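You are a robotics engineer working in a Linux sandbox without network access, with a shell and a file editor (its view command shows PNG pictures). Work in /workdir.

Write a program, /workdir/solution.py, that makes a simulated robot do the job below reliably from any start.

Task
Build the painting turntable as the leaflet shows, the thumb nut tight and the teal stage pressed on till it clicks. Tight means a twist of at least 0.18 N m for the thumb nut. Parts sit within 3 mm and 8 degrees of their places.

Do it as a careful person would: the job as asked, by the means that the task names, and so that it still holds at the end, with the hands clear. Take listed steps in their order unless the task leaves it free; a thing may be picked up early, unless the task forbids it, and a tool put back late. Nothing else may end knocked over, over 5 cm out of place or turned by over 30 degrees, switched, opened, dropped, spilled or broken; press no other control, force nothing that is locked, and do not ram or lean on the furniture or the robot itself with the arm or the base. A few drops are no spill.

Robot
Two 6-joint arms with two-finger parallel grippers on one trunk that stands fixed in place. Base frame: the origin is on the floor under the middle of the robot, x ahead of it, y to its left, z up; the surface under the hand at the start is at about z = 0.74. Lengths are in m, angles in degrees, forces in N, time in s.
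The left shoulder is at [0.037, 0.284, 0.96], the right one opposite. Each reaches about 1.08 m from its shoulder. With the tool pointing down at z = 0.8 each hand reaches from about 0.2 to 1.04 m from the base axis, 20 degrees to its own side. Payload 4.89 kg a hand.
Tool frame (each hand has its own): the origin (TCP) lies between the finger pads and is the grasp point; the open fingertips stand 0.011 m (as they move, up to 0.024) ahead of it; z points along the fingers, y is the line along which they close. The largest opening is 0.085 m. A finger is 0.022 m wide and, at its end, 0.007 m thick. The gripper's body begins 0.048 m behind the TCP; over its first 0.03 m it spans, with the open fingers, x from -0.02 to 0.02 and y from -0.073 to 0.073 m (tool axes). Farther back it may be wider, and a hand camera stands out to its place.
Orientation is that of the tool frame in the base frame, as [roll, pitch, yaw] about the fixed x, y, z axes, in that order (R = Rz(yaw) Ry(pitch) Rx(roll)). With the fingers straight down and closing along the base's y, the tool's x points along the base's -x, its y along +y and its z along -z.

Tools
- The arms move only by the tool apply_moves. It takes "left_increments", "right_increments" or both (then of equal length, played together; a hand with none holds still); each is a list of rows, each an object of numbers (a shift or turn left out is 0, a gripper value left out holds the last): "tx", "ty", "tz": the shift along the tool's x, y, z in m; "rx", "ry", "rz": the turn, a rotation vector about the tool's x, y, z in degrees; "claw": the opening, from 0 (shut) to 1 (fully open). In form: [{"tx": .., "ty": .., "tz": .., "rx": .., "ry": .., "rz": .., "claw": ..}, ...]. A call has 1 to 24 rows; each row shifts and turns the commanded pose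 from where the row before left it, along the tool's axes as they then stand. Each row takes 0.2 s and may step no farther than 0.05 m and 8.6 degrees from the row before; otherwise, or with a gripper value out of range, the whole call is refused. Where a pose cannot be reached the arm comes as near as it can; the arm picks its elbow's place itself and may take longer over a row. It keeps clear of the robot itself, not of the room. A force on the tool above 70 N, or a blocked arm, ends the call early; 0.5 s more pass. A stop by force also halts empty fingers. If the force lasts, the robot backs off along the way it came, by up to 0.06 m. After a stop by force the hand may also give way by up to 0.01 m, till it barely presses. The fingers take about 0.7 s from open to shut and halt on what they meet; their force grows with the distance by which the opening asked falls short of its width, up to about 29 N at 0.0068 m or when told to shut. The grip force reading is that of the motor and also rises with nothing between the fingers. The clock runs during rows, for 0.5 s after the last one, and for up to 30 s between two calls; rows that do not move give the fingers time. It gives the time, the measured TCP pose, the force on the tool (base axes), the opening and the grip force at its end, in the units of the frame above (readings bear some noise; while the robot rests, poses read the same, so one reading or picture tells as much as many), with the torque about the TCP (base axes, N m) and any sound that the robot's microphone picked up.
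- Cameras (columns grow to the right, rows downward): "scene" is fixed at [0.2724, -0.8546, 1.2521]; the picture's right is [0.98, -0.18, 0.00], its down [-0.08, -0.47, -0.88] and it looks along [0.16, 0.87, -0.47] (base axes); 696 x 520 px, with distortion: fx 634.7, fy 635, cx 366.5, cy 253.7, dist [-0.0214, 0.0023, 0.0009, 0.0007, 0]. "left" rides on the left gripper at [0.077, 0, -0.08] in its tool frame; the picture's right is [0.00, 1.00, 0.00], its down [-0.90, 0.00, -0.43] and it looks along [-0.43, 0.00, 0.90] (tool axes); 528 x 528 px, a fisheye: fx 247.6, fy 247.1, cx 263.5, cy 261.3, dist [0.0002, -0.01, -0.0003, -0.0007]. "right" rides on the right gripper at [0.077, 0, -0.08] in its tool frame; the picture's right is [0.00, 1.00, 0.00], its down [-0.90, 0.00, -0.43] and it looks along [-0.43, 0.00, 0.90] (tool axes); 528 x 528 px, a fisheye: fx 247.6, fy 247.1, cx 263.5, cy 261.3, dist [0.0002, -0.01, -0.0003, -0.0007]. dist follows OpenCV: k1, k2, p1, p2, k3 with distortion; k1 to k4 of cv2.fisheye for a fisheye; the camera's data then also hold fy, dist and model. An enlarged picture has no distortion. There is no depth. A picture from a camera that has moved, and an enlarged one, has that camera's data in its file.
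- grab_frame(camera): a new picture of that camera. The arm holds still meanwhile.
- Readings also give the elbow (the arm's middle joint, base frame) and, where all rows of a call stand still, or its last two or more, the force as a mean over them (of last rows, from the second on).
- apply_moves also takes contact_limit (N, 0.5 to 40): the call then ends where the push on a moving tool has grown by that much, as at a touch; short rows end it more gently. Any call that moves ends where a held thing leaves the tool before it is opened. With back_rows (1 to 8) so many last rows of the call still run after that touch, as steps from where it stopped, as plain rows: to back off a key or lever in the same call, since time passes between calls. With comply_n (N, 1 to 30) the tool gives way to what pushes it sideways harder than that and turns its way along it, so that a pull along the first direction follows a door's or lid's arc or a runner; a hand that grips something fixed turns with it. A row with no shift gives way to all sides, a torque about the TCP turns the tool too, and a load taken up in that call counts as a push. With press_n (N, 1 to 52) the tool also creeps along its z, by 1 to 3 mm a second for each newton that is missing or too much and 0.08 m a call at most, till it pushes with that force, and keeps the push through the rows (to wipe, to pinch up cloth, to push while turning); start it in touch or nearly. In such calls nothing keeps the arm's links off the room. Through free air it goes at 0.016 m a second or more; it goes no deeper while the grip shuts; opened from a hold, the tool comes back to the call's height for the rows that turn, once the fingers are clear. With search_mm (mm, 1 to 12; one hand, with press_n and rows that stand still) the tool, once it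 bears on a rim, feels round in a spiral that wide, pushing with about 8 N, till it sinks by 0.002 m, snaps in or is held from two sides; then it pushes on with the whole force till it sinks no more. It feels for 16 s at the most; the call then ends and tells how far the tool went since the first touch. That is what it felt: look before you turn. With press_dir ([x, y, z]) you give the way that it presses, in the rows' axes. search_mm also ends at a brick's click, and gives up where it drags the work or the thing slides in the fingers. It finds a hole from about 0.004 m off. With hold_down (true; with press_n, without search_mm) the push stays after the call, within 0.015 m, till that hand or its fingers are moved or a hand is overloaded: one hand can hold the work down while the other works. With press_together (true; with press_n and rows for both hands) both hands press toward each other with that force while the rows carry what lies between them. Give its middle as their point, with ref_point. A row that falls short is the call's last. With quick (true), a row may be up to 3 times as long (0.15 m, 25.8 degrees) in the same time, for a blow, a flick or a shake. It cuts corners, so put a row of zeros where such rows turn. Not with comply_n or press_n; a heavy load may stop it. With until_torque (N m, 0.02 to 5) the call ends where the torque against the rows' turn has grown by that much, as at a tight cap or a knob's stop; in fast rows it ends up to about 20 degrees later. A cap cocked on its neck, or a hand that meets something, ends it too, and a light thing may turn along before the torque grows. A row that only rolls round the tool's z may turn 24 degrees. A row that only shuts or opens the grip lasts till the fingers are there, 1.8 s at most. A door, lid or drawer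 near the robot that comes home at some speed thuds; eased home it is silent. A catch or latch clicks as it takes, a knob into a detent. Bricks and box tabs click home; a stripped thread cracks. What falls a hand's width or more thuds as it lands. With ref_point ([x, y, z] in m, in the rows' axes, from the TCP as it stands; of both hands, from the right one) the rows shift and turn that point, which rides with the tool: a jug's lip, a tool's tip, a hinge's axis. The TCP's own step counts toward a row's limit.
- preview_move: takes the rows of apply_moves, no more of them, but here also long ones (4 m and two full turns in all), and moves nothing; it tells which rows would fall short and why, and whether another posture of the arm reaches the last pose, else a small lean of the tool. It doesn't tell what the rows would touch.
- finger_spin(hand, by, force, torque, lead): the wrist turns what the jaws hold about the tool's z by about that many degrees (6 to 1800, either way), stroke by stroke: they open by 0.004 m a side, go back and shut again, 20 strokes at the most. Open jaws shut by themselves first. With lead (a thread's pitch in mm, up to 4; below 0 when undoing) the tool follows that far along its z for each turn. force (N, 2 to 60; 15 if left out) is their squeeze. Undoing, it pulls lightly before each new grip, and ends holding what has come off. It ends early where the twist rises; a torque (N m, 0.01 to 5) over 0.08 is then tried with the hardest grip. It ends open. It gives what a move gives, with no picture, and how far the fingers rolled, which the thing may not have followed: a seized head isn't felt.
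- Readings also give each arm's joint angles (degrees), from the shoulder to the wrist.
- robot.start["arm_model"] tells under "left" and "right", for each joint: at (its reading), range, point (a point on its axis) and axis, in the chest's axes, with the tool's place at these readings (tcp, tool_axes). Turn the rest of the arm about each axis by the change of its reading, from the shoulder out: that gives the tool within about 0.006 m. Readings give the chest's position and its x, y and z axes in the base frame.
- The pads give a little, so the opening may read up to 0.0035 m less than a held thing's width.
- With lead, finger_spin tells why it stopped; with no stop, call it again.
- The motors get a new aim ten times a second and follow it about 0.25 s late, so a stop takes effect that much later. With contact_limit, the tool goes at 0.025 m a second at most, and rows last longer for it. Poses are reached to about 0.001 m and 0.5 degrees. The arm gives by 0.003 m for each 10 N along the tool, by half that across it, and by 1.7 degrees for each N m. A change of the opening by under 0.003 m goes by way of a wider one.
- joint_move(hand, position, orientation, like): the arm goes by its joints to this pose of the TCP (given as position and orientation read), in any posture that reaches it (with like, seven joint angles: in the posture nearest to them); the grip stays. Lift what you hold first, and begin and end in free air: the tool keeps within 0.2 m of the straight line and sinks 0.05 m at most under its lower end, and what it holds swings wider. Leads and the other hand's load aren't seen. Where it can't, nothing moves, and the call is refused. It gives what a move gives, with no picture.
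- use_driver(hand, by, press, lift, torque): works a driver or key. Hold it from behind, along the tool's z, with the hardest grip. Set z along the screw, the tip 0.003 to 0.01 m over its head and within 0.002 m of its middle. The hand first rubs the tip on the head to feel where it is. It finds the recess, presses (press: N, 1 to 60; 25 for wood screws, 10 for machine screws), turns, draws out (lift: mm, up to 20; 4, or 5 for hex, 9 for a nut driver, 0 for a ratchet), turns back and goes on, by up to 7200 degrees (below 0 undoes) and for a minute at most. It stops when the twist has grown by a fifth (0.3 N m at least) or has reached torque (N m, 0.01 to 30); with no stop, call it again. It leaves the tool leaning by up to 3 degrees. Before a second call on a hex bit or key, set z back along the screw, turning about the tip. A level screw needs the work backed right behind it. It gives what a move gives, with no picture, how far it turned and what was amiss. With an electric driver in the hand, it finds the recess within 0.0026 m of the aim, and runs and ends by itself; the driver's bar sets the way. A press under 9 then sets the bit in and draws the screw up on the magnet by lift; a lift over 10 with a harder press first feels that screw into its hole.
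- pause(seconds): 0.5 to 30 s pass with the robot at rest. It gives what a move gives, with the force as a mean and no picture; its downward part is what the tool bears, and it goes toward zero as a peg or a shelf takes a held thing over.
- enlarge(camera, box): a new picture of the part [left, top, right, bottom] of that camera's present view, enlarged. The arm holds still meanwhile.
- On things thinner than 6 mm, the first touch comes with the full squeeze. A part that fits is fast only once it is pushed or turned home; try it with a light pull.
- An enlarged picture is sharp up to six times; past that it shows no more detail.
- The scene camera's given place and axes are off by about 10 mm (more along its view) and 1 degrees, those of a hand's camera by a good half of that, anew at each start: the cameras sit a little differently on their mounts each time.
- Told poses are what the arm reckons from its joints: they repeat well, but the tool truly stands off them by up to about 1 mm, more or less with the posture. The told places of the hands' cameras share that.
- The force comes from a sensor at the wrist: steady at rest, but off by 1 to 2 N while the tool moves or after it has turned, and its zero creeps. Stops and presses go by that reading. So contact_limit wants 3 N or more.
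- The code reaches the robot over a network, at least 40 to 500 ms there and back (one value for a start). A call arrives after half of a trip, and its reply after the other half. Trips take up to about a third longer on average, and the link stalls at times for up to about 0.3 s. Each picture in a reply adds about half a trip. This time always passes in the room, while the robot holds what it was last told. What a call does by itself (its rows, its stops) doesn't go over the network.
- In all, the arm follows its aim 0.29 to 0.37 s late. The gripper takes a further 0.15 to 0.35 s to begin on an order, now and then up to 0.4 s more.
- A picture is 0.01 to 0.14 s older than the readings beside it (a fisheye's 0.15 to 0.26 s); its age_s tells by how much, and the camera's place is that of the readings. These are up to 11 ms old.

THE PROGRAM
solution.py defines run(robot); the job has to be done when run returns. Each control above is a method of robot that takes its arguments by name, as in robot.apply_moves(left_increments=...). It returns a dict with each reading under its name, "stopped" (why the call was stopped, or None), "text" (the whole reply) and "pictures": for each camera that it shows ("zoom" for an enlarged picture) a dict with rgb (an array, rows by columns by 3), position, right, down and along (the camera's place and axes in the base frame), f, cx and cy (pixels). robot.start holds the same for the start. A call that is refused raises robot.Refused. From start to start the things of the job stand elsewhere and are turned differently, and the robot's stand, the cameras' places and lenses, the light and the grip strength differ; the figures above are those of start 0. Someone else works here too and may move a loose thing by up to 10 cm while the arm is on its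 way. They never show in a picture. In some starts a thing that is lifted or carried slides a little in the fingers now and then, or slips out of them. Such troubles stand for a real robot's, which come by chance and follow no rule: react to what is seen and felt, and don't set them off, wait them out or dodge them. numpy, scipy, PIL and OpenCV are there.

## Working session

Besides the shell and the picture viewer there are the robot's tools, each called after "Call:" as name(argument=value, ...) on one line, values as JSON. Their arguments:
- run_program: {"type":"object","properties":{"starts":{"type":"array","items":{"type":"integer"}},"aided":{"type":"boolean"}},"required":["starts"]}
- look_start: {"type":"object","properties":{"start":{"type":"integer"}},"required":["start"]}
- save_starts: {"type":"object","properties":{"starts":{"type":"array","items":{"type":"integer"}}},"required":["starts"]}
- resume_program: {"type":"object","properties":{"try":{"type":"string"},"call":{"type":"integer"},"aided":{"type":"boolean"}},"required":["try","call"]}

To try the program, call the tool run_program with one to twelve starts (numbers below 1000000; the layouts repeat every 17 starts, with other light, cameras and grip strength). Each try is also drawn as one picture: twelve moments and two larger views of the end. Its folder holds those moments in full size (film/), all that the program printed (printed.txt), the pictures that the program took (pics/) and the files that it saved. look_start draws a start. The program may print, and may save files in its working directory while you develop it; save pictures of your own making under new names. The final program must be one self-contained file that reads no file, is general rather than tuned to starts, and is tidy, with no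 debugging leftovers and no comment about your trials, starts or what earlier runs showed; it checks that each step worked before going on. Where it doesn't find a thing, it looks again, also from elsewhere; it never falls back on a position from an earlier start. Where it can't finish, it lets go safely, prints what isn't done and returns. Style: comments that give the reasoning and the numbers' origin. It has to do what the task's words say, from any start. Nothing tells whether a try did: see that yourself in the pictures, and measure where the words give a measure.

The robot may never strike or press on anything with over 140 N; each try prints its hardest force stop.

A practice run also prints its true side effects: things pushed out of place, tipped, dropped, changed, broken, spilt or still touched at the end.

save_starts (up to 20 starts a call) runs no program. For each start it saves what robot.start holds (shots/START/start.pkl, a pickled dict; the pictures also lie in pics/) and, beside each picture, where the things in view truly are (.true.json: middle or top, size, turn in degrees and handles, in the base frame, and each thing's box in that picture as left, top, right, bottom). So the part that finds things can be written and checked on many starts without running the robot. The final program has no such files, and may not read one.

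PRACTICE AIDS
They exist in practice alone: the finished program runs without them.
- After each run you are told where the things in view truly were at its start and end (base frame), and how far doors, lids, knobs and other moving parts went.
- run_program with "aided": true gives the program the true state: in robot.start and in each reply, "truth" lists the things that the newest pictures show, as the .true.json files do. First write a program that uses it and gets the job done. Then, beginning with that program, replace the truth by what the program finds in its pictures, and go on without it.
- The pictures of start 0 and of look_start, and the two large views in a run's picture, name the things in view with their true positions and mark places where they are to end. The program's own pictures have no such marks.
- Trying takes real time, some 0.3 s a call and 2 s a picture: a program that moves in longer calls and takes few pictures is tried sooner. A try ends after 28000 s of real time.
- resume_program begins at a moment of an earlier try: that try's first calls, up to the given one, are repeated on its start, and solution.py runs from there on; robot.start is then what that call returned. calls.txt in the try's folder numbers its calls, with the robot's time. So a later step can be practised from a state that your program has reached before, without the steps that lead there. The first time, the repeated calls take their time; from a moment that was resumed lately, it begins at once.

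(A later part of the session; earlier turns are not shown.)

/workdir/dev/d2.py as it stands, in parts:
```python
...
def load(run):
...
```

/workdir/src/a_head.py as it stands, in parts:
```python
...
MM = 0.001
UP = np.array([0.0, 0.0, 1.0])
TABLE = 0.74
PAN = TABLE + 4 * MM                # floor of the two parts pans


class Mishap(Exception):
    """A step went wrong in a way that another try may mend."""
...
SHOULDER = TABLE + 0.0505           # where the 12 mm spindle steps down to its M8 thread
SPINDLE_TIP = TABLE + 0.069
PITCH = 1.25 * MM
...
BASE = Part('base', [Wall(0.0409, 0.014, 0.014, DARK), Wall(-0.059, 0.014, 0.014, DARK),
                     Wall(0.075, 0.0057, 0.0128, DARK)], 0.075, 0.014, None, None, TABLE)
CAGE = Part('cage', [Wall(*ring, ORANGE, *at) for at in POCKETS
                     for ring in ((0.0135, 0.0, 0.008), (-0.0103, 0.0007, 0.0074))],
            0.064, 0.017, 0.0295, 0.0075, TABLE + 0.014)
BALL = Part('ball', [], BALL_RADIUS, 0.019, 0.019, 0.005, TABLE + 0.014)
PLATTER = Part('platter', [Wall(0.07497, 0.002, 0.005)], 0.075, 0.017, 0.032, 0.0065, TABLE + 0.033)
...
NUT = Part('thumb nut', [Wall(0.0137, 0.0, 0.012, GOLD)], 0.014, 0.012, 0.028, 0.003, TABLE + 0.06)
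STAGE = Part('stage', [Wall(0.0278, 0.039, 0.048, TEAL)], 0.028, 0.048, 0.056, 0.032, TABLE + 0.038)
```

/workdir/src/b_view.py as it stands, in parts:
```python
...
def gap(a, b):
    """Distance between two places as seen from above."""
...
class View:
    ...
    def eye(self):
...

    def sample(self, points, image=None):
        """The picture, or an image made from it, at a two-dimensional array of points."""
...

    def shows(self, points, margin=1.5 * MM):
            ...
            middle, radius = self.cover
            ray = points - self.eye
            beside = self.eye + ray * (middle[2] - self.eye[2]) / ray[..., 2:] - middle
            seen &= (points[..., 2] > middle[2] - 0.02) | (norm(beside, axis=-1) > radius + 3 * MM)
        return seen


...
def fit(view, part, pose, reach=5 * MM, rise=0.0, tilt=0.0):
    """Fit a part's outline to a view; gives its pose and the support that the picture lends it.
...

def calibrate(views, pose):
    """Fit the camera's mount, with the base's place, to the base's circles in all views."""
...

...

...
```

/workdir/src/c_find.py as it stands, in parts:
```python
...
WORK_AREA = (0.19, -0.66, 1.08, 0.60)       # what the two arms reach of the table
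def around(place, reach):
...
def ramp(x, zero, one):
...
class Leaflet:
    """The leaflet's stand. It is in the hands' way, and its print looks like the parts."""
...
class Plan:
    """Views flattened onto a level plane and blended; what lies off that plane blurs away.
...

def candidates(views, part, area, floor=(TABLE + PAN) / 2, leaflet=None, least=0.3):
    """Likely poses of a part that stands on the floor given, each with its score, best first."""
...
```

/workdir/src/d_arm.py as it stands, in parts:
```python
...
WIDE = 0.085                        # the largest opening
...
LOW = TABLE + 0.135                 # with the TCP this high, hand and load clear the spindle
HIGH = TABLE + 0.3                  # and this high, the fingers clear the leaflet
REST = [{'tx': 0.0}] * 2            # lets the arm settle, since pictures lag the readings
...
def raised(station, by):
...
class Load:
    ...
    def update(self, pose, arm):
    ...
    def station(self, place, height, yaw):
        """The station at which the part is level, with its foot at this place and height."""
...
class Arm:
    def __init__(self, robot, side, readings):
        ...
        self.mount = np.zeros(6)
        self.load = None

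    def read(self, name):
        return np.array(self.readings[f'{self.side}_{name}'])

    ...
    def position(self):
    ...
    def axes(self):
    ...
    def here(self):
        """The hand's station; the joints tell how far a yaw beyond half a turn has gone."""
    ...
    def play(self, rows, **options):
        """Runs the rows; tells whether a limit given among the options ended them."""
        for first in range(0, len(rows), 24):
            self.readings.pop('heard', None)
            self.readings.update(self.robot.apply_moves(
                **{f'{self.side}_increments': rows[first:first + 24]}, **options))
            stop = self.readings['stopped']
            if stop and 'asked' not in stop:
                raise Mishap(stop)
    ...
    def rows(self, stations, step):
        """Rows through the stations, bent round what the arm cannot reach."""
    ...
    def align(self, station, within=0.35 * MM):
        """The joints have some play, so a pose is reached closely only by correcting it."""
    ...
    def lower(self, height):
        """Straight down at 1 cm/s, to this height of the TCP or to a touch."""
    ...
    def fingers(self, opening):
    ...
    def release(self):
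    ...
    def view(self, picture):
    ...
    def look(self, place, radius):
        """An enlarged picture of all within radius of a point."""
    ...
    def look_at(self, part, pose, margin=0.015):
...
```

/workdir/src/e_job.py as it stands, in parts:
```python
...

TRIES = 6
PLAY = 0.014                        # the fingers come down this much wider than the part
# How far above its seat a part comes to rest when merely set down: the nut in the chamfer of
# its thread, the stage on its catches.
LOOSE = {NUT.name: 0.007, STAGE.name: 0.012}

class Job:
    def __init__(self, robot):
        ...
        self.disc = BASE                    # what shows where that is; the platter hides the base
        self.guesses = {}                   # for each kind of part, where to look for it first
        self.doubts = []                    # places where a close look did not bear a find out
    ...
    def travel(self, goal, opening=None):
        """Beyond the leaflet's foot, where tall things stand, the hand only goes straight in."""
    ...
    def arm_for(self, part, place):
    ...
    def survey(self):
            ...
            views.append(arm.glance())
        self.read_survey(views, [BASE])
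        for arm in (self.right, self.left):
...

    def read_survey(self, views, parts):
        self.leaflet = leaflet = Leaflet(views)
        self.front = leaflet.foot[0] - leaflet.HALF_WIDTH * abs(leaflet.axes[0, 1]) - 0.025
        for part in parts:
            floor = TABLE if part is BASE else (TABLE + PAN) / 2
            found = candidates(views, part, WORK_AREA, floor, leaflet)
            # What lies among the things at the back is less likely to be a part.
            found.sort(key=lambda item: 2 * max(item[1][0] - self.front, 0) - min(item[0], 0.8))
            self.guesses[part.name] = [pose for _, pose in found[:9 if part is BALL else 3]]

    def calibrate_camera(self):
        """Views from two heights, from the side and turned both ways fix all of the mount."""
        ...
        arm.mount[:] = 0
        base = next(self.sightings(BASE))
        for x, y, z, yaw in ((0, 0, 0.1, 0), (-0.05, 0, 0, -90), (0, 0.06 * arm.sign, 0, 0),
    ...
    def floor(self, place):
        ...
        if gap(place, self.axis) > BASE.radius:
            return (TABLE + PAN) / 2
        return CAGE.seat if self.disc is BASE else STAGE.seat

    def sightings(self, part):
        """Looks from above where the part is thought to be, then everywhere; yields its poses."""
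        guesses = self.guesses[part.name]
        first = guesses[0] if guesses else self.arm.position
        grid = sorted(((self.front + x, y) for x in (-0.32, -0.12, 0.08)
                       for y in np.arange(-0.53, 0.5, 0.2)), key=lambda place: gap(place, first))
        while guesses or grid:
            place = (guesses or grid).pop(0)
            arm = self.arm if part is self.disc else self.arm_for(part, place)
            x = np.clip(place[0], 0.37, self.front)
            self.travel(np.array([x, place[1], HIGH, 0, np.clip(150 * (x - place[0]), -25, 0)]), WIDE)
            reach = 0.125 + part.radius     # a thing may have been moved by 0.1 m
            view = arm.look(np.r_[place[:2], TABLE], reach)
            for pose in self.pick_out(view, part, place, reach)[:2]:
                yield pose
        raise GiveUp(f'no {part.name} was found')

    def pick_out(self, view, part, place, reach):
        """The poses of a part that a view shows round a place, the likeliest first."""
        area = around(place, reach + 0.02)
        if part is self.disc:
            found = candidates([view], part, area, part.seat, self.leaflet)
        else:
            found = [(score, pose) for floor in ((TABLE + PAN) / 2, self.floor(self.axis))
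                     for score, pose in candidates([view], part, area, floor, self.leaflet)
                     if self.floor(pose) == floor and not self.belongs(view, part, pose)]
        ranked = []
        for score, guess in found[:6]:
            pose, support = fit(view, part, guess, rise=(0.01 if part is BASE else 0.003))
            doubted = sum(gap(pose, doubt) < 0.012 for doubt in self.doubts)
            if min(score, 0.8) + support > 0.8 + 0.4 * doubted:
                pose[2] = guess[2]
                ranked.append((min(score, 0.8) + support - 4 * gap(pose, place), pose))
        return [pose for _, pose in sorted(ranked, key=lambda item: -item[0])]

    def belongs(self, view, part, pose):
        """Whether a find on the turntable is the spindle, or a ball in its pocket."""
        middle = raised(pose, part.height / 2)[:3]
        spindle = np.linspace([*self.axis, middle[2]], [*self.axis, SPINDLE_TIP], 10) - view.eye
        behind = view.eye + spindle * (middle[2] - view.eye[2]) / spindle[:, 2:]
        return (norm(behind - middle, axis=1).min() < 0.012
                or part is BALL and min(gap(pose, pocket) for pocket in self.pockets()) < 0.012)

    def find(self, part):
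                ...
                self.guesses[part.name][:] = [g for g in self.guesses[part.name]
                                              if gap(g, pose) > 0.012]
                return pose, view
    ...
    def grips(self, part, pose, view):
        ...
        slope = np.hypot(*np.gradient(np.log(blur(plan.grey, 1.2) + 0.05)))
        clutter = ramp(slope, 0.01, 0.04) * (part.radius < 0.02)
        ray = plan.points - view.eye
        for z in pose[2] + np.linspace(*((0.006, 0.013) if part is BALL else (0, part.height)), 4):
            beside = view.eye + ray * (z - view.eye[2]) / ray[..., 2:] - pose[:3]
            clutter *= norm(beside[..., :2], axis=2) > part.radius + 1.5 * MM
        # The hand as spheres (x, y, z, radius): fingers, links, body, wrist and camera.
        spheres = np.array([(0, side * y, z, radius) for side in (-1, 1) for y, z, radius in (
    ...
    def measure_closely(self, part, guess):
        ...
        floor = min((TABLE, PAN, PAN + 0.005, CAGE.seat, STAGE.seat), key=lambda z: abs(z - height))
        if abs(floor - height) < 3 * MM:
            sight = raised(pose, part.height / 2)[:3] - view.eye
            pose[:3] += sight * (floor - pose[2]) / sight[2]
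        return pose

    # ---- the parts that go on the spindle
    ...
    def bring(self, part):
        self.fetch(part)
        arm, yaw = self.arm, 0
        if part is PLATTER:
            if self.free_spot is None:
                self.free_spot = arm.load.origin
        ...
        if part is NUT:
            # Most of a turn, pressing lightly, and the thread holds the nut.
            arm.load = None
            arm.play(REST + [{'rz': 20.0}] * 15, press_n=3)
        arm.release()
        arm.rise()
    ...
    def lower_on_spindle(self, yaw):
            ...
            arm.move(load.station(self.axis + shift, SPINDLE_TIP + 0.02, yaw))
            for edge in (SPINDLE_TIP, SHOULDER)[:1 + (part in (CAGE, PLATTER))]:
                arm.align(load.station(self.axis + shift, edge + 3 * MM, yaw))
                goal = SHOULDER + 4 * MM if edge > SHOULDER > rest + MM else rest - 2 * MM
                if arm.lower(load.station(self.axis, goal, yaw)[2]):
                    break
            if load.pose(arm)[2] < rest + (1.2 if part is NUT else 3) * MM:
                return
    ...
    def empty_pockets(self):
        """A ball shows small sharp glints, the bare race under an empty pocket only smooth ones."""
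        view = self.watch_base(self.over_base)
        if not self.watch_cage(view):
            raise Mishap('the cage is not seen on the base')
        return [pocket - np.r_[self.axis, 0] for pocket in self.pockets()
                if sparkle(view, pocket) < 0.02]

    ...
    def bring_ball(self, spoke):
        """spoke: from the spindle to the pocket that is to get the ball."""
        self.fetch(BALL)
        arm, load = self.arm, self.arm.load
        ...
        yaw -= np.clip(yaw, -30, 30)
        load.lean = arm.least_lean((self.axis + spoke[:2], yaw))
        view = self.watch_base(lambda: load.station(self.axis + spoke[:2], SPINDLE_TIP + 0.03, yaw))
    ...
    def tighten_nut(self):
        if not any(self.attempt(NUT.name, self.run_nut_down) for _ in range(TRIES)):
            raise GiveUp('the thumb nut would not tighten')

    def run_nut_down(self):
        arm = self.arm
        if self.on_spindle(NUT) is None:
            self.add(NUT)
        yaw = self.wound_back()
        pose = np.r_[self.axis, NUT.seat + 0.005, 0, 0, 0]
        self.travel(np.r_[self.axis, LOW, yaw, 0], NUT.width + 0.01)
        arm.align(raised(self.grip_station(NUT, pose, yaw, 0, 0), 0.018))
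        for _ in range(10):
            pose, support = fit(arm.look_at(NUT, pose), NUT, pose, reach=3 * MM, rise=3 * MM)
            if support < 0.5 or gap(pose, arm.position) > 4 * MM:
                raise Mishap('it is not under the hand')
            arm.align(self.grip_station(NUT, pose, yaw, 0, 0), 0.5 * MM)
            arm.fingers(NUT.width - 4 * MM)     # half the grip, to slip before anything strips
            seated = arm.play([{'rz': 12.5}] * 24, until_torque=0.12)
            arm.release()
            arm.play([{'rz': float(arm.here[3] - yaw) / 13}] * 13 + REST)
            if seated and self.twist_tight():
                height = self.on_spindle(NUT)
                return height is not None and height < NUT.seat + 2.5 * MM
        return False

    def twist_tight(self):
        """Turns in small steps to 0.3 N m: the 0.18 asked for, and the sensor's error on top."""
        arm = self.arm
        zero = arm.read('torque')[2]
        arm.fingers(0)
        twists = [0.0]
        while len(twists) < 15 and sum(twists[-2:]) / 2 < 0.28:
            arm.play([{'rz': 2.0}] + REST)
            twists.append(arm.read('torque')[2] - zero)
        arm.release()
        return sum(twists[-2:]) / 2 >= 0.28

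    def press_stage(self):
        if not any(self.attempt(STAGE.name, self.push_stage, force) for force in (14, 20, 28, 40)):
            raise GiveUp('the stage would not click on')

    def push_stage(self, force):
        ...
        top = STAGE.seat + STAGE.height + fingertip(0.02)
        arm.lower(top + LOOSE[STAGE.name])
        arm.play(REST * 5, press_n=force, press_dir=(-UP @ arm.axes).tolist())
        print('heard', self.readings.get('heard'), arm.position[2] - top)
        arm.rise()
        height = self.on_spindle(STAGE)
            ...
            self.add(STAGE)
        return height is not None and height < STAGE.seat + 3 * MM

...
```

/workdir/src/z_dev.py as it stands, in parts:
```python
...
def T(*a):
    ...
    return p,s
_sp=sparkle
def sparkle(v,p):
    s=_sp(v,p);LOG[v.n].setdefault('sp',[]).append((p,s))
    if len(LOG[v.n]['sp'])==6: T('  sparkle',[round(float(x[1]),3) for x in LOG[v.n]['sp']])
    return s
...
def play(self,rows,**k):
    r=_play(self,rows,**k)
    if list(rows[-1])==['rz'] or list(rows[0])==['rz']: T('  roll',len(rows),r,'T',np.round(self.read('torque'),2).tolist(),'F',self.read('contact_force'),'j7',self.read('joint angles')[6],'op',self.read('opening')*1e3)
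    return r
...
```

```bash
cd /workdir; cat > ed.py <<'E'
import re
class Ed:
    def __init__(s,p): s.p='/workdir/src/'+p;s.s=open(s.p).read()
    def rep(s,a,b):
        assert s.s.count(a)==1,(s.s.count(a),a);s.s=s.s.replace(a,b);return s
    def fn(s,name,new):
        m=re.search(r'^( *)def %s\(.*?(?=\n+(?:\1\S|\S)|\n*\Z)'%name,s.s,re.S|re.M);assert m,name
        s.s=s.s[:m.start()]+new.strip('\n')+s.s[m.end():] if new else s.s[:m.start()].rstrip('\n')+s.s[m.end():];return s
    def save(s): open(s.p,'w').write(s.s)
E
python3 - <<'E'
from ed import Ed
e=Ed('c_find.py')
e.s=e.s.rstrip('\n')+'''


def glints(view, pose):
    """Whether a ball lies here: it mirrors the lamps as small bright spots, flat steel does not."""
    plan = Plan([view], pose[2] + 0.011, around(pose, 0.01), 0.25 * MM)
    spots = cv2.morphologyEx(plan.rgb[..., 2], cv2.MORPH_TOPHAT,
                             cv2.getStructuringElement(cv2.MORPH_ELLIPSE, (17, 17)))
    return spots[norm(plan.points[..., :2] - pose[:2], axis=2) < 4 * MM].max() > 0.18
''';e.save()
e=Ed('b_view.py')
e.rep('''    def sample(self''','''    def behind(self, points, height):
        """Where the lines of sight through points pass a height."""
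        ray = points - self.eye
        return self.eye + ray * (height - self.eye[2]) / ray[..., 2:]

    def sample(self''')
e.rep('''            ray = points - self.eye
            beside = self.eye + ray * (middle[2] - self.eye[2]) / ray[..., 2:] - middle
            seen &= (points[..., 2] > middle[2] - 0.02) | (norm(beside, axis=-1) > radius + 3 * MM)
''','''            beside = norm(self.behind(points, middle[2]) - middle, axis=-1) > radius + 3 * MM
            seen &= beside | (points[..., 2] > middle[2] - 0.02)
''')
e.rep('''def calibrate(''','''def grounded(view, part, pose, floor):
    """The pose on that floor in which the part looks most like it does in the pose given."""
    middle = view.behind(pose[:3] + UP * part.height / 2, floor + part.height / 2)
    return np.r_[middle[:2], floor, pose[3:]]


def calibrate(''')
e.save()
e=Ed('d_arm.py')
e.rep('''            self.readings.pop('heard', None)
            self.readings.update(self.robot.apply_moves(
                **{f'{self.side}_increments': rows[first:first + 24]}, **options))
            stop = self.readings['stopped']
''','''            options[f'{self.side}_increments'] = rows[first:first + 24]
            reply = self.robot.apply_moves(**options)
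            self.readings.update(reply)
            self.heard += str(reply.get('heard', ''))
            stop = reply['stopped']
''')
e.rep('''        self.load = None

    def read''','''        self.load = None
        self.heard = ''

    def read''')
e.save()
e=Ed('e_job.py')
e.rep("STAGE.name: 0.012}","STAGE.name: 0.0015}")
e.rep('''        self.guesses = {}  ''','''        self.cage = None                    # its pose on the spindle
        self.guesses = {}  ''')
e.fn('read_survey','''
    def read_survey(self, views, parts):
        self.leaflet = leaflet = Leaflet(views)
        self.front = leaflet.foot[0] - leaflet.HALF_WIDTH * abs(leaflet.axes[0, 1]) - 0.025
        middle = leaflet.foot - [0.17, 0, 0]    # of the bench; far from it, finds are less likely
        for part in parts:
            found = candidates(views, part, WORK_AREA, TABLE if part is BASE else BENCH, leaflet)
            found.sort(key=lambda item: gap(item[1], middle) / 2 - min(item[0], 0.7))
            self.guesses[part.name] = [pose for _, pose in found if part is BASE
                                       or self.floor(pose) == BENCH][:8 if part is BALL else 3]
''')
e.rep("            return (TABLE + PAN) / 2\n","            return BENCH\n")
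e.fn('sightings','''
    def sightings(self, part):
        """Looks from above where the part is thought to be, then everywhere; yields its poses.

        A find counts once two views from different places agree on it, which shows that it
        lies on the bench and is not some detail of a tall thing.
        """
        guesses = self.guesses[part.name]
        first = guesses[0] if guesses else self.arm.position
        grid = sorted(((self.front + x, y) for x in (-0.3, -0.1, 0.1)
                       for y in np.arange(-0.55, 0.5, 0.2)), key=lambda place: gap(place, first))
        for _ in range(2 * len(grid)):
            if not guesses and not grid:
                break
            place = (guesses or grid).pop(0)
            for pose in self.look_down(part, place, 0.035)[:3]:
                if gap(pose, place) < SAME or any(gap(pose, again) < SAME
                                                  for again in self.look_down(part, pose, -0.035)):
                    yield pose
        self.doubts.clear()
        raise Mishap('none is to be seen')

    def look_down(self, part, place, aside):
        arm = self.arm if part is self.disc else self.arm_for(part, place)
        x = np.clip(place[0], 0.37, self.front)
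        lean = np.clip(150 * (x - place[0]), -25, 0)        # points the fingers at a far place
        self.travel(np.array([x, place[1] + aside, HIGH, 0, lean]), WIDE)
        reach = 0.125 + part.radius         # a thing may have been moved by 0.1 m
        return self.pick_out(arm.look(np.r_[place[:2], TABLE], reach), part, place, reach)
''')
e.fn('pick_out','''
    def pick_out(self, view, part, place, reach):
        """The poses of a part that a view shows round a place, the nearest first."""
        area = around(place, reach + 0.02)
        if part is self.disc:
            found = candidates([view], part, area, part.seat, self.leaflet)
        else:
            found = [(score, pose) for floor in (BENCH, self.floor(self.axis))
                     for score, pose in candidates([view], part, area, floor, self.leaflet)
                     if self.floor(pose) == floor and not self.belongs(view, part, pose)
                     and (part is not BALL or glints(view, pose))]
        poses = []
        for score, guess in sorted(found, key=lambda item: -item[0])[:6 if part is BALL else 3]:
            pose, support = fit(view, part, guess, rise=(0.01 if part is BASE else 0.003))
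            pose = grounded(view, part, pose, guess[2])
            if (support > (0.3 if part is BALL else 0.4)
                    and sum(gap(pose, doubt) < SAME for doubt in self.doubts) < 2):
                poses.append(pose)
        return sorted(poses, key=lambda pose: gap(pose, place))
''')
e.fn('belongs','''
    def belongs(self, view, part, pose):
        """Whether a find on the turntable is the spindle, or a ball in its pocket."""
        height = pose[2] + part.height / 2
        known = [*view.behind(np.linspace([*self.axis, height], [*self.axis, SPINDLE_TIP]), height),
                 *(self.pockets() if part is BALL else [])]
        return min(gap(pose, place) for place in known) < 0.008
''')
e.rep("if gap(g, pose) > 0.012]","if gap(g, pose) > SAME]")
e.rep("TRIES = 6\n","TRIES = 6\nSAME = 0.012                        # two sightings this close together are of one thing\n")
e.rep('''        ray = plan.points - view.eye
''','')
e.rep('''            beside = view.eye + ray * (z - view.eye[2]) / ray[..., 2:] - pose[:3]
            clutter *= norm(beside[..., :2], axis=2) > part.radius + 1.5 * MM
''','''            beside = view.behind(plan.points, z)[..., :2] - pose[:2]
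            clutter *= norm(beside, axis=2) > part.radius + 2 * MM
''')
e.rep("clutter = ramp(slope, 0.01, 0.04)","clutter = ramp(slope, 0.02, 0.05)")
e.rep('''        if abs(floor - height) < 3 * MM:
            sight = raised(pose, part.height / 2)[:3] - view.eye
            pose[:3] += sight * (floor - pose[2]) / sight[2]
        return pose
''','''        return grounded(view, part, pose, floor) if abs(floor - height) < 3 * MM else pose
''')
e.rep('''            # Most of a turn, pressing lightly, and the thread holds the nut.
            arm.load = None
            arm.play(REST + [{'rz': 20.0}] * 15, press_n=3)
''','''            # Most of a turn, with the arm's give as a light spring, and the thread holds the nut.
            arm.load = None
            arm.play([{'tz': 1.5 * MM}] + REST + [{'rz': 20.0}] * 15)
''')
e.rep('''        arm, yaw = self.arm, 0
''','''        arm, yaw = self.arm, 0
        arm.heard = ''
''')
e.rep('''            for edge in (SPINDLE_TIP, SHOULDER)[:1 + (part in (CAGE, PLATTER))]:
                arm.align(load.station(self.axis + shift, edge + 3 * MM, yaw))
                goal = SHOULDER + 4 * MM if edge > SHOULDER > rest + MM else rest - 2 * MM
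                if arm.lower(load.station(self.axis, goal, yaw)[2]):
                    break
''','''            # The part is lined up anew above each edge that it has to pass.
            stops = [edge + 4 * MM for edge in (SPINDLE_TIP, SHOULDER) if edge > rest]
            for start, end in zip(stops, stops[1:] + [rest - 2 * MM]):
                arm.align(load.station(self.axis + shift, start, yaw))
                if arm.lower(load.station(self.axis, end, yaw)[2]):
                    break
''')
e.rep('''        """A ball shows small sharp glints, the bare race under an empty pocket only smooth ones."""
''','''        """The way from the spindle to each pocket that has no ball."""
''')
e.rep('''        return [pocket - np.r_[self.axis, 0] for pocket in self.pockets()
                if sparkle(view, pocket) < 0.02]''','''        return [pocket[:2] - self.axis for pocket in self.pockets() if not glints(view, pocket)]''')
e.rep('''        """spoke: from the spindle to the pocket that is to get the ball."""
''','')
e.s=e.s.replace('spoke[:2]','spoke')
e.fn('sparkle','')
e.fn('run_nut_down','''
    def run_nut_down(self):
        arm = self.arm
        if self.on_spindle(NUT) is None:
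            self.add(NUT)
        yaw = self.wound_back()
        pose = np.r_[self.axis, NUT.seat + 0.005, 0, 0, 0]
        self.travel(np.r_[self.axis, LOW, yaw, 0], NUT.width + 0.01)
        for _ in range(25):
            pose, support = fit(arm.look_at(NUT, pose), NUT, pose, reach=3 * MM, rise=3 * MM)
            if support < 0.5 or gap(pose, arm.position) > 5 * MM:
                raise Mishap('it is not under the hand')
            self.axis = pose[:2]
            # The torque reading drifts as the wrist turns, so the seat is felt only in a short
            # stroke. The nut's height tells how long a stroke is safe without feeling.
            stroke = float(np.clip((pose[2] - NUT.seat) / PITCH * 360, 48, 300))
            arm.align(self.grip_station(NUT, pose, yaw, 0, 0), 0.6 * MM)
            self.bear_on_nut()
            if stroke > 48:
                arm.play([{'rz': stroke / 16}] * 16, until_torque=0.8)
                seated = False
            else:
                seated = arm.play([{'rz': stroke / 8}] * 8, until_torque=0.17)
            arm.release()
            back = arm.here[3] - yaw
            count = int(abs(back) / 23) + 1
            arm.play([{'rz': float(back / count)}] * count + [{'tz': -1.5 * MM}] + REST)
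            if seated and self.twist_tight():
                height = self.on_spindle(NUT)
                return height is not None and height < NUT.seat + 2 * MM
        return False

    def bear_on_nut(self):
        """Grips, and bears down by some 5 N, so that the base does not turn on the table."""
        self.arm.fingers(0)
        self.arm.play([{'tz': 1.5 * MM}])
''')
e.rep('''        zero = arm.read('torque')[2]
        arm.fingers(0)
''','''        zero = arm.read('torque')[2]
        self.bear_on_nut()
''')
e.rep('''        arm.lower(top + LOOSE[STAGE.name])
''','''        arm.lower(top)
''')
e.rep('''        print('heard', self.readings.get('heard'), arm.position[2] - top)
''','')
e.rep("return height is not None and height < STAGE.seat + 3 * MM","return height is not None and ('snap' in arm.heard or 'click' in arm.heard)")
e.save()
e=Ed('a_head.py');e.rep("# floor of the two parts pans\n","# floor of the two parts pans\nBENCH = (TABLE + PAN) / 2           # either of the two, where it is not yet known which\n").save()
e=Ed('c_find.py');e.rep("floor=(TABLE + PAN) / 2, ","floor, ").save()
e=Ed('z_dev.py')
e.rep("_sp=sparkle\ndef sparkle(v,p):\n    s=_sp(v,p);","_sp=glints\ndef glints(v,p):\n    s=_sp(v,p)\n    if len(p)==6: return s\n    ")
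e.rep("T('  sparkle',[round(float(x[1]),3) for","T('  pockets',[int(x[1]) for")
e.rep("if list(rows[-1])==['rz'] or list(rows[0])==['rz']:","if ['rz'] in map(list,rows):")
e.save()
E
./build.sh
```

```text
1295 solution.py
```

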